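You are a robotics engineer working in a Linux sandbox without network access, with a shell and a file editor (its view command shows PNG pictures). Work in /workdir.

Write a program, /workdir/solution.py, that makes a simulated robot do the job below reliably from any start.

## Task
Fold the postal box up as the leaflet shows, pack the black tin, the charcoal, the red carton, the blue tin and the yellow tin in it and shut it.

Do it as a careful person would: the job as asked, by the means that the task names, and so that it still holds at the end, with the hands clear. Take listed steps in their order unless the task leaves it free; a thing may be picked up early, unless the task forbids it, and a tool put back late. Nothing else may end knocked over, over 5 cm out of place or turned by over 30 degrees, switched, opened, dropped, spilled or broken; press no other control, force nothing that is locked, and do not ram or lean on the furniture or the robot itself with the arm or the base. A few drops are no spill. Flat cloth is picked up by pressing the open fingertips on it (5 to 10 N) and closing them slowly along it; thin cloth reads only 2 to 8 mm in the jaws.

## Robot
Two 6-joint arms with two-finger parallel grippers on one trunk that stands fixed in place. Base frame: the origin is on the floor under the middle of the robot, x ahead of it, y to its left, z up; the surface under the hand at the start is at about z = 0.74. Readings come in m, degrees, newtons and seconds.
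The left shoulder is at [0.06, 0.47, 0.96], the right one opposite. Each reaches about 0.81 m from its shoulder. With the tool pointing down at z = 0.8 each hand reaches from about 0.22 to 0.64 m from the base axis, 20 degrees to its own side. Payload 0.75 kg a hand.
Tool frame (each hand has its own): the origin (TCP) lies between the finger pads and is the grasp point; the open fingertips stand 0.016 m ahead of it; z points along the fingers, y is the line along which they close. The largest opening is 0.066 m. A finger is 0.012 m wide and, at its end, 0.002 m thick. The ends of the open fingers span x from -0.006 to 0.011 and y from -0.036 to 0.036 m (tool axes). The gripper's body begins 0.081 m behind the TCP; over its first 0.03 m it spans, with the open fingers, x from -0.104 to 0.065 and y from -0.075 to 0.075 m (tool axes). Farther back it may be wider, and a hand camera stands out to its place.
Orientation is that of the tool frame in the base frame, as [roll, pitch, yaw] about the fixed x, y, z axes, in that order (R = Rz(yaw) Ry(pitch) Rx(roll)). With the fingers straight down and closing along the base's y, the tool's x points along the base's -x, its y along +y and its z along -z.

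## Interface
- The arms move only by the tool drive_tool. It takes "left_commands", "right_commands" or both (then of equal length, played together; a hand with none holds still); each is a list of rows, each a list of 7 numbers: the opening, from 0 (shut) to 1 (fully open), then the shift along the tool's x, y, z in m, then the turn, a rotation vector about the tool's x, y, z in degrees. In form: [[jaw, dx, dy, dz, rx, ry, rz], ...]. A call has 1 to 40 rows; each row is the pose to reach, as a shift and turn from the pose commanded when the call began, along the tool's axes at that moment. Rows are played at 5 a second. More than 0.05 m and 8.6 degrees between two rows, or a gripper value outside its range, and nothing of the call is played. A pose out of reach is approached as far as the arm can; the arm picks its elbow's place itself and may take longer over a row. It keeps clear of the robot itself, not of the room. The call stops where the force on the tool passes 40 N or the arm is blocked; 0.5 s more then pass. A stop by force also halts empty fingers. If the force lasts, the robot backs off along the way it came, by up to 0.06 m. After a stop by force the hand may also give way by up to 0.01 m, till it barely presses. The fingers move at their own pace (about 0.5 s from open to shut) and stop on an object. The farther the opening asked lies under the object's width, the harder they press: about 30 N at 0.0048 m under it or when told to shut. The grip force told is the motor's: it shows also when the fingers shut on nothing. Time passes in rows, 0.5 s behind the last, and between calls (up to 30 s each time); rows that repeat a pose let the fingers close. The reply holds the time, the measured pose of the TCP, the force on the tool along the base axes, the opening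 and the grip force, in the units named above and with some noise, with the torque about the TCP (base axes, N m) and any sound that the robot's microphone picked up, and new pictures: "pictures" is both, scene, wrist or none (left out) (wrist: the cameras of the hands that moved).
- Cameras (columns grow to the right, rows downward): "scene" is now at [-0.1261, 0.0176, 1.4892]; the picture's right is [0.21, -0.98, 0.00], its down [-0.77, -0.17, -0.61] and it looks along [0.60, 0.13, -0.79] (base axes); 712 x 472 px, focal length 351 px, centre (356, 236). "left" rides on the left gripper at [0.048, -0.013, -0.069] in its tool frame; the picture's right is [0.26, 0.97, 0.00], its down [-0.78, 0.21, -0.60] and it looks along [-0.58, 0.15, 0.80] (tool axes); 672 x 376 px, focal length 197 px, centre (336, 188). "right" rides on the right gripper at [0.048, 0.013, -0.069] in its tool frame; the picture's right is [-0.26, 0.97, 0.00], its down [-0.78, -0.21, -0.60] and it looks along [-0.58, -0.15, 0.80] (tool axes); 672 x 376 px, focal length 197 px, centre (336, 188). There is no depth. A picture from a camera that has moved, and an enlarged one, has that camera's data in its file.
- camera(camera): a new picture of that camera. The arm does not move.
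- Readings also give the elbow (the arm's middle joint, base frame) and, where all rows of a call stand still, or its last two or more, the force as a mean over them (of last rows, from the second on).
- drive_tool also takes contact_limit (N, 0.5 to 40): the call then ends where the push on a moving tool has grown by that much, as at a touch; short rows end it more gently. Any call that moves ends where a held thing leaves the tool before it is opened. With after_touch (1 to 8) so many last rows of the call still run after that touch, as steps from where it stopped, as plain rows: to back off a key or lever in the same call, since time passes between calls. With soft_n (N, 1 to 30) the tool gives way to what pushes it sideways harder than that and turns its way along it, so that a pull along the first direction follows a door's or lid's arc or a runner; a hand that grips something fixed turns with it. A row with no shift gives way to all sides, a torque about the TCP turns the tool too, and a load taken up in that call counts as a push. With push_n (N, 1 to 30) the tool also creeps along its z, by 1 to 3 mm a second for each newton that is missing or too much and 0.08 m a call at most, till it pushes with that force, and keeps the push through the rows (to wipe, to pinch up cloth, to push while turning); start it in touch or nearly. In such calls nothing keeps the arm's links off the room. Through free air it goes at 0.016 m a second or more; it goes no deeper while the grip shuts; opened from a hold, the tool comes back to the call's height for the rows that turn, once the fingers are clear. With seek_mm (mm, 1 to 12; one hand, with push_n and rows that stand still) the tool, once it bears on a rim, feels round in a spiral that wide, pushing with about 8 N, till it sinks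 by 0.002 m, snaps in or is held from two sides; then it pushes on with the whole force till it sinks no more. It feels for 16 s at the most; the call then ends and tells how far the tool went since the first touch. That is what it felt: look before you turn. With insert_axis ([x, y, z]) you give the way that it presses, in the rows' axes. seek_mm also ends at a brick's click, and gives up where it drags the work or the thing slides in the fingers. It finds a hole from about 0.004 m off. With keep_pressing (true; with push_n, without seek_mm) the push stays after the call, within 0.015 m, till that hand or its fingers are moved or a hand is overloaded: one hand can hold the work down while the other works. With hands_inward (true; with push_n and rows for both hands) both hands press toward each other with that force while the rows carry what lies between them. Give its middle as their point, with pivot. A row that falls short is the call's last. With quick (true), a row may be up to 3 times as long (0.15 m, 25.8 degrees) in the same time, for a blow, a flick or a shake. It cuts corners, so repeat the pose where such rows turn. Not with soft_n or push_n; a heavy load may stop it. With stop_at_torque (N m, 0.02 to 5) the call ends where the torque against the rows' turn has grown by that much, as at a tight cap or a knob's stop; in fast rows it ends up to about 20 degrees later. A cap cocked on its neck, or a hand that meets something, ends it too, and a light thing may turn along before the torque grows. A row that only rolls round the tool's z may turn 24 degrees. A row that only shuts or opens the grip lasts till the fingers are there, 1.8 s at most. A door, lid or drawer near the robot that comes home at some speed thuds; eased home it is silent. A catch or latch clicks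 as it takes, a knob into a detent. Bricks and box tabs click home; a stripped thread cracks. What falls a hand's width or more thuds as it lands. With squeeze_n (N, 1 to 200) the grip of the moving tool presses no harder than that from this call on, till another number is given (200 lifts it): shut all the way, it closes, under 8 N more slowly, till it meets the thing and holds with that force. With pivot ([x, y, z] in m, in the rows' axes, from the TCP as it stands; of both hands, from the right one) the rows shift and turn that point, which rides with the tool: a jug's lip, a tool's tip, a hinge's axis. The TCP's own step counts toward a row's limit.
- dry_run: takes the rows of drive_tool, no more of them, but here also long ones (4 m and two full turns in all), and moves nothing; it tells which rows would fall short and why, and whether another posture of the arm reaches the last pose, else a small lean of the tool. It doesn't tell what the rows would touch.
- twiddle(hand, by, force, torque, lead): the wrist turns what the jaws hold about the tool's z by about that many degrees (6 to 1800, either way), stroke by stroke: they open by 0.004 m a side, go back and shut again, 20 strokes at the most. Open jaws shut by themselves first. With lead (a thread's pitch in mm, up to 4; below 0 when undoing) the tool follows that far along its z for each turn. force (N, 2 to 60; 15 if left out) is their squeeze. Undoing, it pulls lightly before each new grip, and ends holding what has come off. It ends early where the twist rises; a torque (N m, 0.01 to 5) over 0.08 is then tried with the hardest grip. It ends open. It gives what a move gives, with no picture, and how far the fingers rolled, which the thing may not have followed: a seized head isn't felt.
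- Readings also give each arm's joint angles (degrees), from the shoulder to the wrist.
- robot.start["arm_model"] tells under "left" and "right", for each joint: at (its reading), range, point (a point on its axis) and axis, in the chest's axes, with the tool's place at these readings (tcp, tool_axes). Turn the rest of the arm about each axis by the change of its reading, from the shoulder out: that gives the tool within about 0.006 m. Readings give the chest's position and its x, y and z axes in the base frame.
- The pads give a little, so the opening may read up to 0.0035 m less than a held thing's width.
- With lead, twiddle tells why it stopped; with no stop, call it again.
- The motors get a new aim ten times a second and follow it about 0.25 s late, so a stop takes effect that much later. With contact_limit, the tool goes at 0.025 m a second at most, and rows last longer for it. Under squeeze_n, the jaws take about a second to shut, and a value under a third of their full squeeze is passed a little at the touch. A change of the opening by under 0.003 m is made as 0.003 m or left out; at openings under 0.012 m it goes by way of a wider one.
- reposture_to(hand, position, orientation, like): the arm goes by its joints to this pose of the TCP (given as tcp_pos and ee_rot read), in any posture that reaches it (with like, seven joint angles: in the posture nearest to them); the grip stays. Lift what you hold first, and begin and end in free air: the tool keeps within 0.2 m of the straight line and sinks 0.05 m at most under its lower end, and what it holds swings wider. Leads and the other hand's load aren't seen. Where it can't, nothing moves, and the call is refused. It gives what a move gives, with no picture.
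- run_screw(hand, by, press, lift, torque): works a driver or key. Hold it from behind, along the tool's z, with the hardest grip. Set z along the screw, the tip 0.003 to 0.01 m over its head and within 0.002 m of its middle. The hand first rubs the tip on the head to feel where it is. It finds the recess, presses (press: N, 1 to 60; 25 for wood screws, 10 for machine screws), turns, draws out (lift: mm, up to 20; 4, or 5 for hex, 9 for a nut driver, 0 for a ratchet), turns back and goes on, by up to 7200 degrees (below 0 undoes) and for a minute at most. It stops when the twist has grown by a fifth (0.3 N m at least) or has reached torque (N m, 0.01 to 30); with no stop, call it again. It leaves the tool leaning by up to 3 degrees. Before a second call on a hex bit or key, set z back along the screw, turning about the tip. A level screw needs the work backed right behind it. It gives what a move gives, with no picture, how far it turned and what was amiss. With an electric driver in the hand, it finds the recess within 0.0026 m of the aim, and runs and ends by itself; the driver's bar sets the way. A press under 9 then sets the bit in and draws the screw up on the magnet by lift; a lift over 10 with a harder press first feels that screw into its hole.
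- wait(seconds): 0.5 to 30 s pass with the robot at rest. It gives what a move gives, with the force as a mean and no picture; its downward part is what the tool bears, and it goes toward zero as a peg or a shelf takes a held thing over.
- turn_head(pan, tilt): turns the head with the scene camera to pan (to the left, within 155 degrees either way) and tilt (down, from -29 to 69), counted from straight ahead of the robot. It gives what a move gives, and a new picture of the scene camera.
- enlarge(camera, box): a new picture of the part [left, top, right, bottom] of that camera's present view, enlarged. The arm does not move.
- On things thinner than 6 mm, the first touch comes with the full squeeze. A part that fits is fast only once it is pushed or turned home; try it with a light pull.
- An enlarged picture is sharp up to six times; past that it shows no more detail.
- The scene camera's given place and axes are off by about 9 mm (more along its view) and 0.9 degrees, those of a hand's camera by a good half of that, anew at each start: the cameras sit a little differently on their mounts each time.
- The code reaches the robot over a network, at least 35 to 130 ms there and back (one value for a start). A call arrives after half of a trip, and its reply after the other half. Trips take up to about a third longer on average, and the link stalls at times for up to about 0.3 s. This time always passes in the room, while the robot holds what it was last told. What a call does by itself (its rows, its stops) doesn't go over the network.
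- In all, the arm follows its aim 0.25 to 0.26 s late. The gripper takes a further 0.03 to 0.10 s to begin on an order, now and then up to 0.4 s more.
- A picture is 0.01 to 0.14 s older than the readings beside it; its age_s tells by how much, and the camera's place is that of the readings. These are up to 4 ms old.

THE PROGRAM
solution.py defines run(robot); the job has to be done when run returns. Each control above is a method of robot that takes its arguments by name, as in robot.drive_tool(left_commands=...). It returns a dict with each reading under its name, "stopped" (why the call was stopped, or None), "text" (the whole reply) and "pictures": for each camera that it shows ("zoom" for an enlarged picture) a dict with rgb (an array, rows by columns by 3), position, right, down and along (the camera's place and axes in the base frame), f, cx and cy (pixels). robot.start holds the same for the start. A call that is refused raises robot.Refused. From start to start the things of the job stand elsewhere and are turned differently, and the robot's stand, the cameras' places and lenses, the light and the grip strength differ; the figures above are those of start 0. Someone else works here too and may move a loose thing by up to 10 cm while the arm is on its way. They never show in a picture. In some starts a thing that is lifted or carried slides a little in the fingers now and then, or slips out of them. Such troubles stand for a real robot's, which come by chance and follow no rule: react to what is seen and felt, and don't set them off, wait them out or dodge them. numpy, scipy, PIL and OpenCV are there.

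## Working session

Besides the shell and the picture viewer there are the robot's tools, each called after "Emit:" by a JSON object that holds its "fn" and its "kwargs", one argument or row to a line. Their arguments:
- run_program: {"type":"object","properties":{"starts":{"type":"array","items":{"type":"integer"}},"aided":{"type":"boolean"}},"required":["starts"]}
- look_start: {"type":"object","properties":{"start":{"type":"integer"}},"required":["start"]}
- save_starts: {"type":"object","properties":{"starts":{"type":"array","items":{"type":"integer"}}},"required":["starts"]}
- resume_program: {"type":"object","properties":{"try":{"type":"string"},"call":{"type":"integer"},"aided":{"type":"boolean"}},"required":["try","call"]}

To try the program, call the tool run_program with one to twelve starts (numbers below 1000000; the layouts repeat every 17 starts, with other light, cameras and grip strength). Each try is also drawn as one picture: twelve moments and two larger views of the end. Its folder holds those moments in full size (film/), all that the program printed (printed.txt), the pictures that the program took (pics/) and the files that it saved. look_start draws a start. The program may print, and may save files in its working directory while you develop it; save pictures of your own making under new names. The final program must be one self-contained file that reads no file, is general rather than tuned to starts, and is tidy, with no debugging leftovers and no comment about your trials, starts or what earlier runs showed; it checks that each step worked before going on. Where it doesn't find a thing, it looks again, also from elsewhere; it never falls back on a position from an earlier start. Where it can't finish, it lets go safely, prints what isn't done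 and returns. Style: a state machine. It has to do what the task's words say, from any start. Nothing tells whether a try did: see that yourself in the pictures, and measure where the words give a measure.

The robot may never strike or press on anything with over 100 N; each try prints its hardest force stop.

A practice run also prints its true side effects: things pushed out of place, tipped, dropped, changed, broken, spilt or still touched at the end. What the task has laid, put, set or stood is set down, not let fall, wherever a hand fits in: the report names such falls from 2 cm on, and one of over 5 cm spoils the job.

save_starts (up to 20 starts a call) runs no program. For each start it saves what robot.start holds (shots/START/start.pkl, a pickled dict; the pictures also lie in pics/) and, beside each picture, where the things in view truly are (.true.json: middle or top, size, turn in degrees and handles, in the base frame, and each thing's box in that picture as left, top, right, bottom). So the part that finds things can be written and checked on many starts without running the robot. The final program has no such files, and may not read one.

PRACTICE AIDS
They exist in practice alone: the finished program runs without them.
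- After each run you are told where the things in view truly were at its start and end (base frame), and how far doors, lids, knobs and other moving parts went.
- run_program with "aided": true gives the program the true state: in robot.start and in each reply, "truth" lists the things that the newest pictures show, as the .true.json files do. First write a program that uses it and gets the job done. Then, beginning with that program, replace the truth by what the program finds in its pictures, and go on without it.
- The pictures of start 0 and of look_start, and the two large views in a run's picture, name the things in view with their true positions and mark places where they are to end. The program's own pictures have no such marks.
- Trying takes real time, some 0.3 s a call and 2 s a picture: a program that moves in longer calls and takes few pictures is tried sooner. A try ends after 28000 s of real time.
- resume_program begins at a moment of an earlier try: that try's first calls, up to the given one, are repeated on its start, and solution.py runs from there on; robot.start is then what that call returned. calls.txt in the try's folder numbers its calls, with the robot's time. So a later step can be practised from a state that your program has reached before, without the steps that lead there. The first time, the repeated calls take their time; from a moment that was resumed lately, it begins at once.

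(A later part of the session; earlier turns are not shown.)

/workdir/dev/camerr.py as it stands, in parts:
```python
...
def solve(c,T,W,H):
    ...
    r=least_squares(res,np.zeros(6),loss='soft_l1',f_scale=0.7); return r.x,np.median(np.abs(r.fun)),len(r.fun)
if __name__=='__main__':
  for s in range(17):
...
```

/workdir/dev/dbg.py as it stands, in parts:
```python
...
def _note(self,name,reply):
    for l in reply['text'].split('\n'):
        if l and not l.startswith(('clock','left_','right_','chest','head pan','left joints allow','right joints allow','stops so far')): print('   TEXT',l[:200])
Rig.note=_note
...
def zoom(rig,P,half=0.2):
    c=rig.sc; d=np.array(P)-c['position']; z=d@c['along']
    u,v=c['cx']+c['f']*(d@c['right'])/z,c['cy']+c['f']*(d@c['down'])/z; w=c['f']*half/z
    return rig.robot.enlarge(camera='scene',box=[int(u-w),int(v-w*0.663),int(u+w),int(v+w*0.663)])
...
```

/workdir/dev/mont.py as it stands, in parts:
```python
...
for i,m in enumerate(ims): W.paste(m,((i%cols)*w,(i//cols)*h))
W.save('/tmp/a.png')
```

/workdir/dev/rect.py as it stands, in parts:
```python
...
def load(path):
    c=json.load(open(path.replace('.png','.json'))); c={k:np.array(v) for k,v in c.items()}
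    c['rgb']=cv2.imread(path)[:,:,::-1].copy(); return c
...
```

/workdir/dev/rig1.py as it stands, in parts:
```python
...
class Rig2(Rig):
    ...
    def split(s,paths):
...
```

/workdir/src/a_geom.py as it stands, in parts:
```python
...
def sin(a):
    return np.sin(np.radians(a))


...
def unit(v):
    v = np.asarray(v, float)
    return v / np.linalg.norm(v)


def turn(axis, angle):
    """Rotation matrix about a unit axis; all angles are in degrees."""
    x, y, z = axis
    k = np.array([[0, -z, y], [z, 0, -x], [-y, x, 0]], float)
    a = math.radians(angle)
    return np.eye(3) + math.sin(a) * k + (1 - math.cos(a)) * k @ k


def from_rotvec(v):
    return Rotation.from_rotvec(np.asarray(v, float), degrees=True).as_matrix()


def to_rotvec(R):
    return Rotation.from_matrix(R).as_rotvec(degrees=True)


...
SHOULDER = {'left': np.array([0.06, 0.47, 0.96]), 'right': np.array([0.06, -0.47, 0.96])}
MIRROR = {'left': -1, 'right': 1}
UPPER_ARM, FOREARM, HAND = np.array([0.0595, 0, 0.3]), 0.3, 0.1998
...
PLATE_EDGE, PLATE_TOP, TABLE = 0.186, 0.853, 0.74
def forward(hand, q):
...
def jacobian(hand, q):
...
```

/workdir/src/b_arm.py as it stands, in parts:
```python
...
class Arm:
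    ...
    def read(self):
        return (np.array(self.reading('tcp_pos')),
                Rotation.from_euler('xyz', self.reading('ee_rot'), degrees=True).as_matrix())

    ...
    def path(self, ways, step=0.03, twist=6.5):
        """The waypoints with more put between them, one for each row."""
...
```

```bash
cd /workdir; sed -i "s/'stops so far'))/'stops so far','taken'))/" dev/dbg.py; cat > src/c_model.py <<'E'

# ------------------------------------------------------- the box as a model
# The blank's frame: origin under the middle of its floor, x toward the near side, y toward the lid.

CARD = 0.003
HALF_X, HALF_Y, WALL = 0.0965, 0.0815, 0.048
EAR_Y, LID_X, LID_Y, FLAP_Y, TOP_Y, INNER_Y = 0.078, 0.092, 0.1294, 0.281, -0.1296, -0.1362
NEAR, FAR, FRONT, BACK = 1, -1, -1, 1


class Panel:
    """A convex piece of the blank. Its outline begins and ends on the crease that it hangs on."""

    def __init__(self, parent, outline):
        self.parent = parent
        self.outline = np.column_stack([outline, np.zeros(len(outline))])
        middle = self.outline.mean(axis=0)
        self.sides = list(zip(self.outline, np.roll(self.outline, -1, axis=0)))
        normals = [unit(np.cross(b - a, Z)) for a, b in self.sides]
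        self.normals = np.array([n * np.sign(n @ (a - middle)) for n, a in zip(normals, self.outline)])
        self.pivot, self.axis = self.outline[0], np.cross(Z, self.normals[-1])

    def covers(self, points, margin=0.0):
        return (points @ self.normals.T < (self.outline * self.normals).sum(axis=1) + margin).all(axis=1)


def make_panels():
    def both(*half):
        return [*half, *[(-x, y) for x, y in reversed(half)]]

    panels = {
        'floor': Panel(None, both((HALF_X, -HALF_Y), (HALF_X, HALF_Y))),
        'front': Panel('floor', both((0.096, -HALF_Y), (0.096, TOP_Y))),
        'top': Panel('front', both((0.095, TOP_Y), (0.095, INNER_Y))),
        'inner': Panel('top', both((0.092, INNER_Y), (0.0895, -0.180))),
        'back': Panel('floor', both((0.0955, HALF_Y), (0.0955, LID_Y))),
        'lid': Panel('back', both((LID_X, LID_Y), (LID_X, FLAP_Y))),
        'flap': Panel('lid', both((0.087, FLAP_Y), (0.076, 0.321))),
    }
    for s in (NEAR, FAR):
        def half(*points):
            return [(s * x, y) for x, y in points]
        rim = HALF_X + WALL
        panels['side', s] = Panel('floor', half((HALF_X, -EAR_Y), (rim, -EAR_Y), (rim, EAR_Y), (HALF_X, EAR_Y)))
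        for t, end in ((FRONT, 0.1364), (BACK, 0.1324)):
            panels['ear', s, t] = Panel(('side', s), half(
                (0.098, t * EAR_Y), (0.098, t * end), (0.131, t * end), (0.1415, t * (end - 0.0194)),
                (0.1415, t * EAR_Y)))
        panels['wing', s] = Panel('lid', half(
            (LID_X, 0.135), (0.0995, 0.1365), (0.1065, 0.1415), (0.1145, 0.150), (0.1225, 0.1625), (0.131, 0.179),
            (0.131, 0.260), (LID_X, 0.276)))
    return panels


PANELS = make_panels()


def make_rims(spacing=0.005):
    """Points along each panel's outline: place, outward normal, and the crease it lies on, if any."""
    rims = {}
    for name, panel in PANELS.items():
        rim = []
        for k, ((a, b), normal) in enumerate(zip(panel.sides, panel.normals)):
            crease = name if k == len(panel.sides) - 1 and panel.parent else None
            for other, child in PANELS.items():
                if child.parent == name and child.normals[-1] @ normal < -0.999:
                    crease = other
            n = max(1, round(np.linalg.norm(b - a) / spacing))
            rim += [(a + (b - a) * (i + 0.5) / n, normal, crease) for i in range(n)]
        rims[name] = rim
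    for s in (NEAR, FAR):
        for x in s * np.arange(0.038, 0.068, 0.005):
            rims['floor'] += [(np.array([x, -0.0768, 0]), Y, None), (np.array([x, -0.0724, 0]), -Y, None)]
    return {name: (np.array([r[0] for r in rim]), np.array([r[1] for r in rim]), [r[2] for r in rim])
            for name, rim in rims.items()}


RIMS = make_rims()


class Box:
    """Where the blank lies and how far each of its creases is folded."""

    def __init__(self, values):
        self.values = {**dict.fromkeys(PANELS, 0.0), 'z': TABLE, 'roll': 0.0, 'pitch': 0.0, **values}
        v = self.values
        self.centre = np.array([v['x'], v['y'], v['z']])
        self.R = turn(Z, v['yaw']) @ turn(Y, v['pitch']) @ turn(X, v['roll'])
        self.x, self.y = self.R[:, 0], self.R[:, 1]
        self.frames = {}

    def __getitem__(self, name):
        return self.values[name]

    def __call__(self, x, y, z=0.0):
        return self.centre + self.R @ (x, y, z)

    def but(self, values):
        return Box({**self.values, **values})

    def frame(self, name):
        """Turn and shift that take a panel's middle plane from the flat blank to the room."""
        if name not in self.frames:
            panel = PANELS[name]
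            if panel.parent is None:
                self.frames[name] = self.R, self(0, 0, CARD / 2)
            else:
                R, p = self.frame(panel.parent)
                fold = turn(panel.axis, self[name])
                self.frames[name] = R @ fold, p + R @ (panel.pivot - fold @ panel.pivot)
        return self.frames[name]

    def on(self, name, x, y, z=0.0):
        """Where a point of the flat blank is now."""
        R, p = self.frame(name)
        return p + R @ (x, y, z)

    def place(self, name, points):
        R, p = self.frame(name)
        return points @ R.T + p

    def hides(self, points, eye, skip):
        """Which of the points lie behind a panel as seen from the eye."""
        hidden = np.zeros(len(points), bool)
        for name, panel in PANELS.items():
            if name != skip:
                R, p = self.frame(name)
                local, e = (points - p) @ R, (eye - p) @ R
                through = (local[:, 2] * e[2] < 0) & (np.abs(local[:, 2]) > 0.001)
                if through.any():
                    q = local[through]
                    hidden[through] |= panel.covers(q + (e - q) * (q[:, 2] / (q[:, 2] - e[2]))[:, None], 0.002)
        return hidden

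    def edges(self, eye, names=PANELS):
        """The points on the panels' outlines that are in view, on the face turned to the eye."""
        found = {}
        for name in names:
            points, normals, creases = RIMS[name]
            R, p = self.frame(name)
            points = points + Z * CARD / 2 * np.sign((eye - p) @ R[:, 2])
            keep = np.array([c is None or abs(self[c]) > 40 for c in creases])
            keep &= ~self.hides(self.place(name, points), eye, name)
            if keep.any():
                found[name] = points[keep], normals[keep]
        return found
E
cat > src/d_see.py <<'E'

# ------------------------------------------------------------------- seeing

class View:
    """A picture with its camera. R holds the picture's right, its down and the way it looks."""

    def __init__(self, picture, eye=None, R=None):
        self.eye = np.array(picture['position'], float) if eye is None else eye
        self.R = np.column_stack([picture['right'], picture['down'], picture['along']]) if R is None else R
        self.f, self.middle = picture['f'], np.array([picture['cx'], picture['cy']]) - 0.5
        self.rgb = np.asarray(picture['rgb'], np.float32)
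        self.smooth = cv2.GaussianBlur(self.rgb, (0, 0), 0.7)
        r, g, b = cv2.split(self.smooth + 6)
        warm = (r > 1.3 * b) & (r > 1.08 * g) & (r < 1.55 * g) & (g > 1.12 * b)
        self.bright = np.percentile(g[warm], 75) if warm.any() else 150.0
        dark = (r < 0.3 * self.bright).astype(np.uint8)
        robot = cv2.dilate(cv2.morphologyEx(dark, cv2.MORPH_OPEN, np.ones((7, 7), np.uint8)), np.ones((5, 5), np.uint8))
        self.card = (warm & (robot == 0)).astype(np.float32)
        self.clear = 1 - robot.astype(np.float32)

    def project(self, points):
        d = (points - self.eye) @ self.R
        return self.middle + self.f * d[..., :2] / np.maximum(d[..., 2:], 0.01)

    def on_level(self, pixels, z):
        """Where the rays through these pixels meet a level plane."""
        d = (np.asarray(pixels, float) - self.middle) / self.f
        d = np.concatenate([d, np.ones_like(d[..., :1])], axis=-1) @ self.R.T
        return self.eye + d * (z - self.eye[2]) / d[..., 2:]

    def sample(self, image, pixels):
        u, v = np.moveaxis(pixels.astype(np.float32), -1, 0)
        return cv2.remap(image, u, v, cv2.INTER_LINEAR)

    def edge_profiles(self, box, edges, reach):
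        """For each outline point: its pixel, the normal there, and how much the colour steps along that normal."""
        points = np.vstack([box.place(name, p) for name, (p, n) in edges.items()])
        normals = np.vstack([n @ box.frame(name)[0].T for name, (p, n) in edges.items()])
        tangents = np.vstack([np.cross(n, Z) @ box.frame(name)[0].T for name, (p, n) in edges.items()])
        uv = self.project(points)
        along = self.project(points + 0.0012 * tangents) - uv
        across = along[:, ::-1] * (1, -1) / (np.linalg.norm(along, axis=1, keepdims=True) + 1e-9)
        across *= np.sign(((self.project(points + 0.001 * normals) - uv) * across).sum(axis=1, keepdims=True) + 1e-9)
        line = uv[:, None] + across[:, None] * np.arange(-reach - 3, reach + 4)[:, None]
        colour = sum(self.sample(self.smooth, line + k * along[:, None]) for k in (-1, 0, 1)) / 3
        change = colour[:, 4:-2] - colour[:, 2:-4]
        step = np.hypot(0.6 * change[..., 1], 1.2 * (change[..., 0] - 1.2 * change[..., 2])) / self.bright
        inside = self.sample(self.card, line)[:, :-6] * self.sample(self.clear, line)[:, 6:]
        in_picture = ((line > 1) & (line < np.array(self.rgb.shape[1::-1]) - 2)).all(axis=2)
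        return uv, across, step * inside * in_picture[:, :-6] * in_picture[:, 6:]

    def match(self, box, edges, reach):
        """The nearest strong edge to each outline point: its pixel, its normal and how far to trust it."""
        uv, across, step = self.edge_profiles(box, edges, reach + 1)
        offsets = np.arange(-reach - 1, reach + 2)
        peak = (step >= np.roll(step, 1, axis=1)) & (step >= np.roll(step, -1, axis=1))
        k = (np.sqrt(step) * peak * np.exp(-(offsets / (1.3 * reach)) ** 2))[:, 1:-1].argmax(axis=1) + 1
        a, b, c = (step[np.arange(len(k)), k + i] for i in (-1, 0, 1))
        found = offsets[k] + np.clip((c - a) / (2 * (2 * b - a - c) + 1e-6), -0.5, 0.5)
        return uv + across * found[:, None], across, np.clip((b - 0.04) / 0.08, 0, 1)

    def outline(self, box, edges):
        return self.project(np.vstack([box.place(name, p) for name, (p, n) in edges.items()]))


def align(scene_for, x, spread, reaches):
    """Fit parameters so that outlines fall on the pictures' edges.

    scene_for(x) gives the box and the views; spread is how far each parameter may stray.
    Returns the parameters and the share of the outline that lies on an edge.
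    """
    x0, x, spread = np.array(x, float), np.array(x, float), np.array(spread, float)
    share = 0.0
    for reach in reaches:
        box, views = scene_for(x)
        edges = [box.edges(view.eye) for view in views]
        target, across, trust = (np.concatenate(m) for m in
                                 zip(*(view.match(box, e, reach) for view, e in zip(views, edges))))

        def misses(x):
            box, views = scene_for(x)
            return ((np.vstack([view.outline(box, e) for view, e in zip(views, edges)]) - target) * across).sum(axis=1)

        r = misses(x)
        J = np.column_stack([(misses(x + 0.01 * spread * d) - r) / 0.01 for d in np.eye(len(x))])
        d = np.zeros(len(x))
        for scale in np.maximum(reach * np.array([0.6, 0.4, 0.25, 0.2, 0.15]), 0.6):
            w = trust / (1 + ((r + J @ d) / scale) ** 2) ** 2 / (3 * scale) ** 2
            d = np.linalg.solve(J.T @ (w[:, None] * J) + np.eye(len(x)), -J.T @ (w * r) - (x - x0) / spread)
        x = x + d * spread
        share = (trust * (np.abs(r + J @ d) < 1.2)).mean()
    return x, share
E
cat > dev/see.py <<'E'
for f in ('a_geom','b_arm','c_model','d_see'): exec(open(f'/workdir/src/{f}.py').read())
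import pickle,json,copy,time
np.set_printoptions(precision=3, suppress=True, linewidth=200)
def loadpic(path):
    c=json.load(open(path.replace('.png','.json'))); c['rgb']=cv2.imread(path)[:,:,::-1].copy(); return c
def moved(view,x):
    v=copy.copy(view); v.R=from_rotvec(x[:3])@view.R; v.eye=view.eye+x[3:6]; return v
def draw(view,box,k=2):
    im=cv2.resize(view.rgb.astype(np.uint8),None,fx=k,fy=k,interpolation=cv2.INTER_CUBIC)[:,:,::-1].copy()
    for u,v in view.outline(box,box.edges(view.eye)):
        if abs(u)<5000 and abs(v)<5000: cv2.circle(im,(int((u+0.5)*k*16-8),int((v+0.5)*k*16-8)),20,(0,0,255),-1,cv2.LINE_AA,4)
    return im
def sheet(ims,cols=2,path='/tmp/a.png'):
    h=max(i.shape[0] for i in ims); w=max(i.shape[1] for i in ims); rows=(len(ims)+cols-1)//cols; W=np.zeros((h*rows,w*cols,3),np.uint8)
    for i,m in enumerate(ims): W[i//cols*h:i//cols*h+m.shape[0],i%cols*w:i%cols*w+m.shape[1]]=m
    cv2.imwrite(path,W)
E
cat > /tmp/t1.py <<'E'
exec(open('/workdir/dev/see.py').read())
for st in (12,9):
    D=pickle.load(open(f'/workdir/runs/040_start{st}/cal.pkl','rb')); t=D[0][1]['postal box']
    box=Box(dict(x=t['centre'][0],y=t['centre'][1],yaw=t['yaw'])); ims=[]; out=[]
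    for hand,prev,q,(p,R),pic,_ in D[1:]:
        v=View(pic); t0=time.time()
        x,share=align(lambda x:(box,[moved(v,x)]),np.zeros(6),[4,4,4,.015,.015,.015],[40,30,20,14,10,7,5,3,2,2])
        print(hand,x[:3].round(1),(x[3:]*1000).round(1),'%.2f'%share,'%.2fs'%(time.time()-t0)) if st==12 else 0
        ims.append(draw(moved(v,x),box,1)); out.append((hand,prev,q,p,R,v,moved(v,x),share))
    pickle.dump([o[:5]+(o[5].eye,o[5].R,o[6].eye,o[6].R,o[7]) for o in out],open(f'/tmp/fit{st}.pkl','wb'))
    if st==12: sheet(ims[:6])
E
python3 /tmp/t1.py
```

```text
right [-0.7  2.5 -3.2] [ 6.1  5.3 -4.8] 0.43 0.05s
right [-0.5  2.7 -3. ] [13.1 -2.7 -5.5] 0.55 0.05s
right [-0.3  2.7 -2.8] [ -7.1  -1.1 -10.1] 0.56 0.05s
right [ 0.7  3.5 -1.9] [  5.3  -5.5 -11. ] 0.34 0.05s
right [-0.7  3.4 -2. ] [10.1 -2.1 -5.8] 0.46 0.05s
right [-1.3  1.8 -2.1] [  7.7 -13.7  -2.8] 0.46 0.05s
right [-1.4  1.9 -2.7] [  1.1 -15.1  -2.9] 0.44 0.05s
right [-0.5  3.1 -2.2] [10.8  1.3 -5.4] 0.44 0.05s
right [-1.2  1.7 -3.3] [  8.8 -15.2  -6.9] 0.59 0.05s
right [-0.8  2.1 -2.8] [ 8.9 -0.9 -5.4] 0.52 0.05s
right [-0.8  2.7 -3.1] [ 3.4  7.4 -3.4] 0.37 0.05s
right [ 0.3  3.  -2.6] [11.   1.9 -4.1] 0.30 0.05s
right [-1.2  0.3 -4. ] [ 8.9  1.  -7.8] 0.42 0.05s
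right [-0.7  1.2 -3.4] [ 5.2  2.4 -6.6] 0.37 0.05s
right [-1.   2.8 -1.9] [ 9.5 -2.7 -5.4] 0.46 0.05s
right [ 1.  -0.2 -0.7] [ -9.7   3.1 -11. ] 0.17 0.05s
right [-0.5  1.6 -3.2] [ 6.5  3.3 -5.9] 0.33 0.05s
right [-0.5  3.6 -1.9] [-4.8 -4.1 -9.8] 0.47 0.05s
right [-0.6  3.2 -1.9] [-6.4 -3.9 -6.7] 0.39 0.05s
right [-0.3  2.8 -2.1] [ 3.  -5.2 -7.9] 0.19 0.05s
right [ 3.   2.8 -0.9] [ 1.2  9.6 -7.5] 0.31 0.05s
right [-0.7  2.4 -2.7] [ -0.1 -11.5  -7.8] 0.25 0.05s
right [-0.8  1.8 -3.5] [ 7.4  2.8 -6.5] 0.33 0.05s
right [-1.3  1.6 -3.1] [  7.4 -13.3  -1. ] 0.40 0.05s
right [-1.1  2.9 -2.6] [  5.  -14.4  -7.6] 0.57 0.05s
right [-2.9  3.6 -2.2] [ 4.1 -2.9 -8.7] 0.24 0.05s
right [-1.2  1.6 -3.1] [ 5.   2.  -5.7] 0.27 0.05s
right [-0.7  0.2 -3.8] [  3.  -11.2 -10.9] 0.47 0.05s
right [-1.2  1.7 -3.9] [-0.4  2.  -5.9] 0.34 0.05s
right [ 2.2  3.4 -1.5] [ 1.6  1.4 -7.6] 0.38 0.05s
right [-0.4  3.5 -2.2] [-0.   7.1 -5.4] 0.40 0.05s
right [-1.1  2.4 -2.1] [ -3.9 -11.2  -2.8] 0.34 0.05s
right [-1.   1.7 -3.4] [ 14.9 -11.1  -2.1] 0.45 0.05s
right [ 0.1  3.4 -1.5] [ 8.4 -5.  -8.2] 0.44 0.05s
right [-1.4  2.4 -2.9] [-2.4 -0.8 -8.5] 0.28 0.05s
right [-0.7  2.5 -2.8] [-9.3 -0.3 -5.9] 0.34 0.05s
left [-2.1 -1.2 -1.7] [-4.2 -2.3 -4. ] 0.69 0.05s
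left [-1.8 -1.1 -2.4] [-3.4 -2.7 -3.4] 0.42 0.05s
left [-1.3 -2.  -1.8] [-12.1  -6.   -0.3] 0.42 0.05s
left [-1.8 -1.5 -0.6] [-2.5 -0.8 -2.2] 0.58 0.05s
left [-1.7 -1.9 -0.9] [-4.5 -3.1 -3.7] 0.73 0.05s
left [-1.5 -2.4 -0.4] [-6.5 -4.6 -4.2] 0.53 0.05s
left [-2.1 -1.4 -1.3] [-3.7 -0.8 -2.8] 0.65 0.05s
left [-1.  -2.1 -0.7] [-3.  -1.8  2.4] 0.66 0.05s
left [-1.8 -1.8 -1.2] [-4.2 -3.7 -3.7] 0.58 0.05s
left [-1.6 -2.  -0.1] [-7.3 -2.3 -2.4] 0.51 0.05s
left [-1.5 -2.5 -0.5] [-5.7 -4.3 -3.8] 0.59 0.05s
left [-1.8 -1.7 -0.8] [-4.1 -2.6 -3.5] 0.63 0.05s
left [-1.2 -1.4 -0.8] [-1.1 -4.1  2.8] 0.62 0.05s
left [-2.1 -1.7 -1. ] [-4.5 -2.1 -4.4] 0.73 0.05s
left [-1.9 -0.6 -2.1] [-1.5 -1.  -0.1] 0.60 0.05s
left [-1.1 -1.8 -0.3] [-2.9 -3.7 -2.1] 0.56 0.05s
left [-1.8 -2.2 -0.9] [-6.5 -3.7 -5. ] 0.57 0.05s
left [-1.  -2.5 -0.2] [-5.2 -6.3 -2.3] 0.42 0.05s
left [-1.5 -1.2 -1.1] [-4.6 -5.   0.6] 0.45 0.05s
left [-1.4 -1.9 -0.6] [-1.8 -2.6 -2.2] 0.67 0.05s
```

View /tmp/a.png

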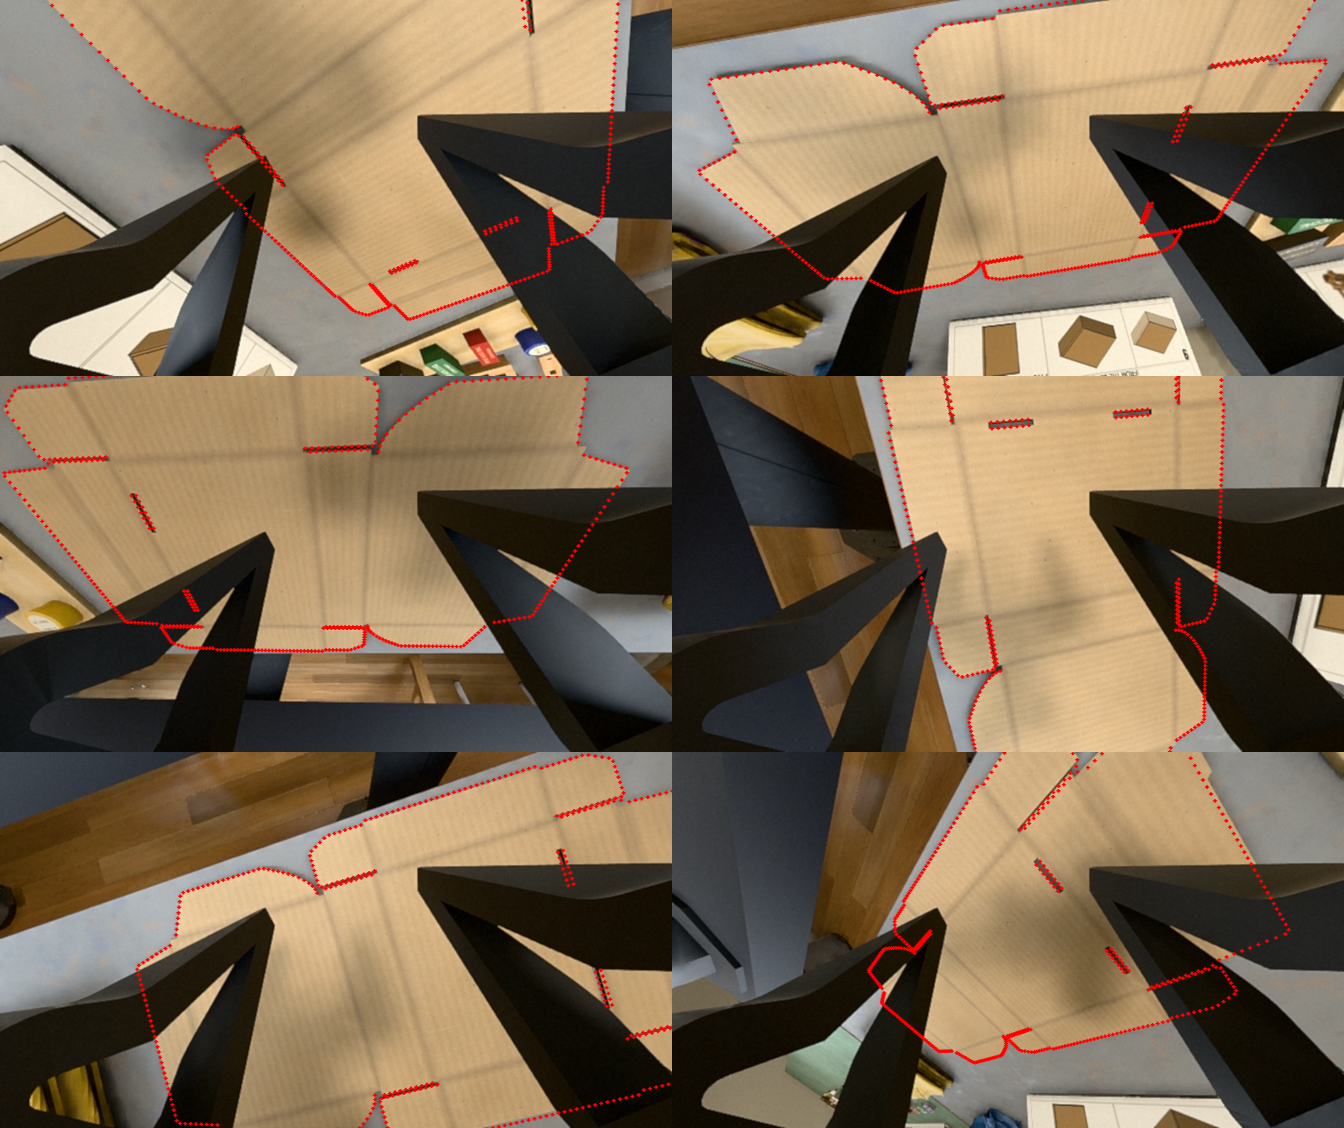

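```bash
cd /workdir; cat > /tmp/t2.py <<'E'
exec(open('/workdir/dev/see.py').read())
np.set_printoptions(precision=2)
def grav(hand,q):
    # rough gravity torques
    m=MIRROR[hand]; p,R=forward(hand,q); J=jacobian(hand,q); c=-0.10*R[:,2]
    F=np.array([0,0,-9.0]); t=J.T@np.r_[F,np.cross(c,F)]
    t[1]+=0.8*9.8*0.3*sin(q[1]+11)+0.4*9.8*0.15*sin(q[1]+q[2]); t[2]+=0.4*9.8*0.15*sin(q[1]+q[2]); return t
for st in (12,9):
  F=pickle.load(open(f'/tmp/fit{st}.pkl','rb'))
  for hand in ('right','left'):
    G=[f for f in F if f[0]==hand and f[-1]>0.27]; T=[grav(hand,f[2]) for f in G]
    for name,use in (('offsets+mount',[0,1]),('+base',[0,1,2]),('+flex',[0,1,2,3]),('+backlash(grav)',[0,1,2,3,4]),('+backlash(dir)',[0,1,2,3,5])):
        def res(x,full=False):
            x=x.reshape(6,6)*np.array([k in use for k in range(6)])[:,None]; out=[]
            for (h,prev,q,p,R,e0,R0,e1,R1,sh),t in zip(G,T):
                pm,Rm=R.T@(e0-p),R.T@R0
                p0,Rq=forward(hand,q); p1,R2=forward(hand,q+x[0]+x[3]*t+x[4]*np.tanh(t/0.05)+x[5]*np.sign(q-prev))
                B=from_rotvec(x[2,:3]); e=p1+R2@(pm+x[1,3:]/1000); e=B@(e-SHOULDER[hand])+SHOULDER[hand]+x[2,3:]/1000; Rc=B@R2@from_rotvec(x[1,:3])@Rm
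                out.append(np.r_[to_rotvec(Rc@R1.T)*3,(e-e1)*1000])
            return np.array(out) if full else np.r_[np.ravel(out),x.ravel()*0.03]
        r=least_squares(res,np.zeros(36),loss='soft_l1'); o=res(r.x,True)
        print(st,hand,len(G),name,'rot',(np.median(np.abs(o[:,:3]),0)*1.48/3),'pos',np.median(np.abs(o[:,3:]),0)*1.48)
        if name in('+flex',): print(r.x.reshape(6,6)[use])
E
python3 /tmp/t2.py
```

```text
12 right 32 offsets+mount rot [0.27 0.35 0.24] pos [1.79 1.94 1.2 ]
12 right 32 +base rot [0.17 0.22 0.22] pos [1.86 0.99 0.93]
12 right 32 +flex rot [0.17 0.26 0.17] pos [1.64 0.87 0.79]
[[-0.2   0.56 -1.19  0.87  2.4   7.33]
 [-0.11 -0.08 -5.31 -8.09 -8.25  6.81]
 [ 0.21  0.27 -0.21  6.96  1.44  0.68]
 [ 0.   -0.1   0.44  0.27 -0.46 -0.05]]
12 right 32 +backlash(grav) rot [0.17 0.27 0.18] pos [1.64 0.89 0.77]
12 right 32 +backlash(dir) rot [0.18 0.26 0.18] pos [1.64 0.81 0.72]
12 left 20 offsets+mount rot [0.17 0.16 0.15] pos [1.43 1.64 1.22]
12 left 20 +base rot [0.11 0.16 0.1 ] pos [1.72 1.11 1.32]
12 left 20 +flex rot [0.12 0.17 0.11] pos [1.82 0.97 1.31]
[[ 0.32  0.96 -3.22 -0.46 -2.3   3.55]
 [ 0.05 -0.44  3.88  3.15  1.77  2.07]
 [ 0.07 -0.16 -0.3  -1.72  1.65 -0.12]
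 [ 0.   -0.15  1.12 -0.31 -0.76 -0.  ]]
12 left 20 +backlash(grav) rot [0.1  0.17 0.13] pos [1.6  0.96 1.31]
12 left 20 +backlash(dir) rot [0.11 0.2  0.1 ] pos [1.71 0.93 1.24]
9 right 31 offsets+mount rot [0.26 0.42 0.32] pos [2.23 2.21 1.58]
9 right 31 +base rot [0.14 0.24 0.14] pos [1.52 0.46 0.95]
9 right 31 +flex rot [0.14 0.25 0.14] pos [1.56 0.42 0.94]
[[ 0.07  1.05 -0.19  1.39  1.74  0.82]
 [ 0.02 -0.2   0.62  2.83  4.45 -6.57]
 [ 0.2  -0.58  0.08 10.88 -4.3   2.35]
 [-0.   -0.05  0.15  0.29  0.09 -0.14]]
9 right 31 +backlash(grav) rot [0.15 0.22 0.11] pos [1.53 0.43 0.96]
9 right 31 +backlash(dir) rot [0.15 0.23 0.19] pos [1.56 0.63 0.94]
9 left 19 offsets+mount rot [0.43 0.3  0.21] pos [1.48 1.71 0.56]
9 left 19 +base rot [0.11 0.25 0.07] pos [0.84 0.89 0.64]
9 left 19 +flex rot [0.13 0.26 0.07] pos [0.84 0.85 0.67]
[[ 0.22  1.71 -1.3  -0.68  3.87 -6.7 ]
 [ 0.1   0.17 -8.57 -7.92 -5.19  4.61]
 [-1.04 -0.46 -0.22 11.22  0.59 -2.97]
 [-0.   -0.04  0.1   0.29  0.21  0.03]]
9 left 19 +backlash(grav) rot [0.14 0.24 0.06] pos [0.83 0.88 0.63]
9 left 19 +backlash(dir) rot [0.13 0.24 0.09] pos [0.77 0.81 0.81]
```

```bash
cd /workdir; cat > dev/ba.py <<'E'
exec(open('/workdir/dev/see.py').read())
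np.set_printoptions(precision=2)
def grav(hand,q):
    p,R=forward(hand,q); J=jacobian(hand,q); c=-0.10*R[:,2]
    F=np.array([0,0,-9.0]); t=J.T@np.r_[F,np.cross(c,F)]
    t[1]+=0.8*9.8*0.3*sin(q[1]+11)+0.4*9.8*0.15*sin(q[1]+q[2]); t[2]+=0.4*9.8*0.15*sin(q[1]+q[2]); return t
def fwd(hand,q,L):
    m = MIRROR[hand]
    R = turn(Z, m * q[0]) @ turn(Y, q[1])
    elbow = SHOULDER[hand] + R @ (UPPER_ARM*(1+L[0]/300))
    R = R @ turn(Y, q[2])
    wrist = elbow + R[:, 2] * (FOREARM+L[1]/1000)
    R = R @ turn(Z, m * q[3]) @ turn(Y, q[4]) @ turn(Z, m * q[5])
    return wrist + R[:, 2] * HAND, R
def load(st):
    D=pickle.load(open(f'/workdir/runs/040_start{st}/cal.pkl','rb')); F=pickle.load(open(f'/tmp/fit{st}.pkl','rb')); t=D[0][1]['postal box']
    box=Box(dict(x=t['centre'][0],y=t['centre'][1],yaw=t['yaw'])); S=[]
    for (hand,prev,q,(p,R),pic,_),f in zip(D[1:],F):
        v=View(pic); S.append(dict(hand=hand,prev=prev,q=q,pm=R.T@(v.eye-p),Rm=R.T@v.R,v=v,t=grav(hand,q),e1=f[7],R1=f[8],sh=f[9]))
    return box,S
SP=dict(off=[2]*6,mount=[.5,.5,.5,5,5,5],base=[.5,.5,.5,5,5,5],flex=[0,.3,.3,.5,.5,.5],back=[.2]*6,dirn=[.2]*6,L=[3,3,1,0,0,0])
def cam(s,P):
    hand=s['hand']; g=lambda k:P.get(k,np.zeros(6))
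    p1,R2=fwd(hand,s['q']+g('off')+g('flex')*s['t']+g('back')*np.tanh(s['t']/0.05)+g('dirn')*np.sign(s['q']-s['prev']),g('L'))
    B=from_rotvec(g('base')[:3]); v=copy.copy(s['v'])
    v.eye=B@(p1+R2@(s['pm']+g('mount')[3:]/1000)-SHOULDER[hand])+SHOULDER[hand]+g('base')[3:]/1000; v.R=B@R2@from_rotvec(g('mount')[:3])@s['Rm']; v.f=v.f*(1+g('L')[2]/100); return v
def solve(box,S,keys):
    sp=np.concatenate([SP[k] for k in keys])+1e-6; un=lambda x:dict(zip(keys,x.reshape(-1,6)))
    def r0(x):
        o=[]
        for s in S:
            if s['sh']>0.27: v=cam(s,un(x)); o+=[to_rotvec(v.R@s['R1'].T)*3,(v.eye-s['e1'])*1000]
        return np.r_[np.ravel(o),x/sp]
    x=least_squares(r0,np.zeros(len(sp)),loss='soft_l1',x_scale=sp).x
    x,share=align(lambda x:(box,[cam(s,un(x)) for s in S]),x,sp,[5,3,3,2,2]); return un(x),share
def resid(box,v):
    e=box.edges(v.eye); tg,ac,tr=v.match(box,e,4); r=((tg-v.outline(box,e))*ac).sum(1)
    pts=np.vstack([box.place(n,p) for n,(p,_) in e.items()]); nr=np.vstack([n for _,(p,n) in e.items()])@box.R.T
    k=((v.project(pts+0.001*nr)-v.project(pts))*ac).sum(1); facing=((v.eye-pts)*nr).sum(1)/np.linalg.norm(v.eye-pts,axis=1)
    return np.vstack([p for _,(p,n) in e.items()]),np.vstack([n for _,(p,n) in e.items()]),r,k,tr,facing,tg
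if __name__=='__main__':
  for st in (12,9):
    box,S=load(st)
    for hand in ('right','left'):
        s=[a for a in S if a['hand']==hand]
        for keys in (['off','mount'],['off','mount','base'],['off','mount','base','flex'],['off','mount','base','flex','L']):
            P,share=solve(box,s,keys); r=np.concatenate([x[2][x[4]>0.8] for x in (resid(box,cam(a,P)) for a in s)])
            print(st,hand,'%.3f'%share,'mad px %.3f mean %.2f'%(1.48*np.median(abs(r-np.median(r))),np.median(r)),P if len(keys)>2 else '')
E
python3 dev/ba.py | sed 's/array//g'
```

```text
12 right 0.306 mad px 1.246 mean 0.12 
12 right 0.354 mad px 0.806 mean -0.01 {'off': ([-0.51, -0.04, -0.19,  0.9 ,  2.59,  1.85]), 'mount': ([-0.11, -0.16,  0.09, -8.79, -4.59,  6.48]), 'base': ([ 0.27,  0.42, -0.04,  6.66,  0.67, -0.04])}
12 right 0.368 mad px 0.747 mean -0.01 {'off': ([-0.53, -0.2 , -0.37,  0.92,  2.39,  1.78]), 'mount': ([-0.13, -0.12,  0.09, -8.76, -4.74,  7.56]), 'base': ([ 0.3 ,  0.3 , -0.04,  7.52,  2.06,  0.75]), 'flex': ([-0.  , -0.  ,  0.23,  0.44, -0.2 ,  0.  ])}
12 right 0.368 mad px 0.665 mean -0.04 {'off': ([-0.57, -1.01,  0.34,  0.89,  2.56,  1.79]), 'mount': ([-0.11, -0.15,  0.1 , -8.4 , -4.68,  4.58]), 'base': ([ 0.06,  0.59, -0.04, 10.19,  4.91, -1.43]), 'flex': ([ 0.  ,  0.06, -0.06,  0.11, -0.11, -0.  ]), 'L': ([-3.38, -1.9 ,  0.01,  0.  ,  0.  ,  0.  ])}
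12 left 0.539 mad px 0.671 mean -0.05 
12 left 0.557 mad px 0.586 mean -0.05 {'off': ([ 0.65,  0.67, -0.26, -0.59, -2.  , -0.23]), 'mount': ([-0.16, -0.32,  0.03,  2.17, -2.23, -0.01]), 'base': ([-0.46, -0.13, -0.04, -0.74,  2.39, -0.5 ])}
12 left 0.557 mad px 0.594 mean -0.05 {'off': ([ 0.66,  0.81, -0.64, -0.58, -2.05, -0.2 ]), 'mount': ([-0.17, -0.3 ,  0.03,  1.98, -2.34,  0.96]), 'base': ([-0.54, -0.18, -0.04, -0.67,  2.65,  0.01]), 'flex': ([ 0.  , -0.02,  0.15,  0.12, -0.03, -0.  ])}
12 left 0.576 mad px 0.500 mean -0.08 {'off': ([ 0.64,  0.09,  0.33, -0.6 , -2.14, -0.19]), 'mount': ([-0.15, -0.32,  0.02,  1.68, -2.31, -1.11]), 'base': ([ 0.06,  0.11, -0.05,  3.64, -5.45, -1.27]), 'flex': ([ 0.  ,  0.01, -0.15, -0.12,  0.07, -0.  ]), 'L': ([-4.2 , -4.65, -0.83,  0.  ,  0.  ,  0.  ])}
9 right 0.287 mad px 1.406 mean 0.09 
9 right 0.388 mad px 0.821 mean -0.02 {'off': ([-0.14,  0.32,  0.37,  1.33,  1.82,  1.21]), 'mount': ([ 0.14, -0.27,  0.04,  3.36,  4.42, -6.95]), 'base': ([ 0.15, -0.28, -0.01, 11.14, -2.62,  1.22])}
9 right 0.402 mad px 0.768 mean -0.08 {'off': ([-0.2 ,  0.46,  0.06,  1.26,  1.7 ,  1.15]), 'mount': ([ 0.08, -0.19,  0.03,  2.83,  3.66, -5.71]), 'base': ([ 0.25, -0.45, -0.02, 10.95, -1.61,  2.51]), 'flex': ([ 0.  , -0.01,  0.2 ,  0.44, -0.07, -0.  ])}
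9 right 0.404 mad px 0.743 mean -0.10 {'off': ([-0.23,  0.5 ,  0.14,  1.26,  1.75,  1.15]), 'mount': ([ 0.11, -0.18,  0.03,  2.92,  3.75, -8.15]), 'base': ([ 0.08, -0.27, -0.02, 12.57,  0.04,  0.96]), 'flex': ([ 0.  , -0.03,  0.08,  0.15, -0.07,  0.  ]), 'L': ([-2.64, -2.56, -0.1 ,  0.  ,  0.  ,  0.  ])}
9 left 0.490 mad px 0.958 mean -0.01 
9 left 0.545 mad px 0.654 mean -0.04 {'off': ([ 0.36,  0.62, -0.8 , -0.62,  4.02,  1.68]), 'mount': ([-0.05,  0.32, -0.09, -6.06,  0.66,  3.34]), 'base': ([-0.5 ,  0.05, -0.01, 12.05, -0.29, -3.39])}
9 left 0.549 mad px 0.621 mean -0.04 {'off': ([ 0.27,  0.81, -0.81, -0.66,  4.11,  1.6 ]), 'mount': ([-0.08,  0.24, -0.08, -5.8 ,  0.53,  3.41]), 'base': ([-0.59,  0.02, -0.  , 11.17, -1.07, -2.89]), 'flex': ([-0.  , -0.01, -0.01,  0.17, -0.19, -0.  ])}
9 left 0.548 mad px 0.567 mean -0.05 {'off': ([ 0.29,  0.56, -0.37, -0.64,  4.03,  1.63]), 'mount': ([-0.04,  0.23, -0.08, -6.  ,  0.74,  2.66]), 'base': ([-0.24,  0.14, -0.01, 13.96, -6.17, -4.05]), 'flex': ([-0.  , -0.01, -0.14,  0.01, -0.03,  0.  ]), 'L': ([-2.04, -3.66, -0.34,  0.  ,  0.  ,  0.  ])}
```

```bash
cd /workdir; cat > /tmp/t3.py <<'E'
exec(open('/workdir/dev/ba.py').read().split("if __name__")[0])
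A=[]
for st in (12,9):
    box,S=load(st)
    for hand in ('right','left'):
        s=[a for a in S if a['hand']==hand]; P,share=solve(box,s,['off','mount','base','flex','L'])
        for a in s:
            p,n,r,k,tr,f,tg=resid(box,cam(a,P)); g=(tr>0.8)&(k>0.4); A.append(np.column_stack([p[:,:2],n[:,:2],r/k,f,k,r,tg])[g])
A=np.vstack(A); np.save('/tmp/A.npy',A)
for name,pan in PANELS.items():
    segs=list(zip(pan.sides,pan.normals))
    if name=='floor': segs+=[((np.array([s*.035,y,0]),np.array([s*.07,y,0])),n) for s in (1,-1) for y,n in ((-.0768,Y),(-.0724,-Y))]
    for (a,b),n in segs:
        d=unit(b-a)[:2]; t=(A[:,:2]-a[:2])@d/np.linalg.norm(b-a); g=(np.abs((A[:,:2]-a[:2])@n[:2])<1e-4)&(A[:,2:4]@n[:2]>0.999)&(t>0)&(t<1)
        if g.sum()>10:
            m=lambda h:'%5.2f(%3d)'%(np.median(A[h,4]),h.sum()) if h.sum()>4 else '    -     '
            print(f'{str(name):16s}',(a[:2]*1000).round(1),(b[:2]*1000).round(1),'away',m(g&(A[:,5]<0)&(t<.5)),m(g&(A[:,5]<0)&(t>=.5)),'facing',m(g&(A[:,5]>0.2)))
rad=np.hypot(A[:,8]-336,A[:,9]-188)
E
python3 /tmp/t3.py
```

```text
floor            [ 35.  -76.8] [ 70.  -76.8] away  0.30(127)  0.37(163) facing  0.21(206)
floor            [ 35.  -72.4] [ 70.  -72.4] away -0.24(101) -0.25(131) facing -0.31(257)
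floor            [-35.  -76.8] [-70.  -76.8] away  0.22(123)  0.17(161) facing  0.27(290)
floor            [-35.  -72.4] [-70.  -72.4] away -0.18(140) -0.17(188) facing -0.47(266)
front            [ 96.  -81.5] [  96.  -129.6] away  0.30(213)  0.32(177) facing     -     
front            [ -96.  -129.6] [-96.  -81.5] away  0.47(186)  0.26(189) facing  1.03( 10)
top              [  95.  -129.6] [  95.  -136.2] away     -      -2.35( 35) facing     -     
top              [ -95.  -136.2] [ -95.  -129.6] away     -      -2.11( 55) facing     -     
inner            [  92.  -136.2] [  89.5 -180. ] away  0.19(136)  0.17(177) facing -0.03( 16)
inner            [  89.5 -180. ] [ -89.5 -180. ] away  0.62(608)  0.70(546) facing  0.17(200)
inner            [ -89.5 -180. ] [ -92.  -136.2] away  0.51(189)  0.62(259) facing     -     
back             [95.5 81.5] [ 95.5 129.4] away -0.09(322) -0.40(307) facing  0.07( 10)
back             [-95.5 129.4] [-95.5  81.5] away  0.04(246)  0.02(264) facing  0.27( 20)
flap             [ 87. 281.] [ 76. 321.] away -0.27(110) -0.64( 98) facing     -     
flap             [ 76. 321.] [-76. 321.] away -0.22(107) -0.27(111) facing     -     
flap             [-76. 321.] [-87. 281.] away -0.60( 58) -0.24( 66) facing     -     
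('side', 1)      [144.5 -78. ] [144.5  78. ] away -1.56(866) -1.37(992) facing     -     
('ear', 1, -1)   [ 98. -78.] [  98.  -136.4] away -0.17( 89) -0.11( 82) facing -0.53(324)
('ear', 1, -1)   [  98.  -136.4] [ 131.  -136.4] away  0.38( 83)  0.25(103) facing  0.13(111)
('ear', 1, -1)   [ 131.  -136.4] [ 141.5 -117. ] away -0.29( 68) -0.44( 80) facing     -     
('ear', 1, -1)   [ 141.5 -117. ] [141.5 -78. ] away -0.63(198) -0.65(210) facing     -     
('ear', 1, 1)    [98. 78.] [ 98.  132.4] away -0.67( 65) -0.68( 76) facing -0.97(443)
('ear', 1, 1)    [ 98.  132.4] [131.  132.4] away  0.18(148)  0.21(181) facing     -     
('ear', 1, 1)    [131.  132.4] [141.5 113. ] away  0.42(100)  0.06(101) facing     -     
('ear', 1, 1)    [141.5 113. ] [141.5  78. ] away -0.08(252) -0.15(182) facing     -     
('wing', 1)      [ 92. 135.] [ 99.5 136.5] away  0.03(  6) -0.12(  6) facing -0.14( 68)
('wing', 1)      [ 99.5 136.5] [106.5 141.5] away -0.02( 23)  0.11( 22) facing -0.34( 56)
('wing', 1)      [106.5 141.5] [114.5 150. ] away  0.29( 21)  0.35( 20) facing  0.19( 60)
('wing', 1)      [114.5 150. ] [122.5 162.5] away  0.54( 48)  0.58( 23) facing  0.50( 80)
('wing', 1)      [122.5 162.5] [131. 179.] away  0.68( 50)  0.48( 43) facing  0.53( 78)
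('wing', 1)      [131. 179.] [131. 260.] away  0.12(345)  0.07(272) facing     -     
('wing', 1)      [131. 260.] [ 92. 276.] away -0.93( 39) -1.23( 45) facing     -     
('side', -1)     [-144.5  -78. ] [-144.5   78. ] away -1.24(838) -1.12(821) facing     -     
('ear', -1, -1)  [-98. -78.] [ -98.  -136.4] away -0.80( 31) -0.81( 24) facing -0.94(491)
('ear', -1, -1)  [ -98.  -136.4] [-131.  -136.4] away  0.27( 99)  0.37(128) facing  0.06( 92)
('ear', -1, -1)  [-131.  -136.4] [-141.5 -117. ] away  0.25(109) -0.03(112) facing     -     
('ear', -1, -1)  [-141.5 -117. ] [-141.5  -78. ] away -0.13(229) -0.26(217) facing     -     
('ear', -1, 1)   [-98.  78.] [-98.  132.4] away -0.74( 25) -0.70( 30) facing -0.90(526)
('ear', -1, 1)   [-98.  132.4] [-131.   132.4] away  0.11( 96)  0.28(112) facing     -     
('ear', -1, 1)   [-131.   132.4] [-141.5  113. ] away  0.42( 57)  0.10( 56) facing     -     
('ear', -1, 1)   [-141.5  113. ] [-141.5   78. ] away  0.06(145)  0.07(118) facing     -     
('wing', -1)     [-92. 135.] [-99.5 136.5] away  0.30(  6)  0.10(  6) facing -0.19( 48)
('wing', -1)     [-99.5 136.5] [-106.5  141.5] away  0.04( 17)  0.10( 17) facing -0.64( 57)
('wing', -1)     [-106.5  141.5] [-114.5  150. ] away  0.29( 20)  0.27( 19) facing  0.25( 32)
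('wing', -1)     [-114.5  150. ] [-122.5  162.5] away  0.23( 67)  0.31( 33) facing  0.69( 28)
('wing', -1)     [-122.5  162.5] [-131.  179.] away  0.33( 80)  0.22( 83) facing  0.65( 19)
('wing', -1)     [-131.  179.] [-131.  260.] away  0.20(253)  0.26(177) facing     -     
('wing', -1)     [-131.  260.] [-92. 276.] away -0.83( 41) -1.43( 46) facing     -     
```

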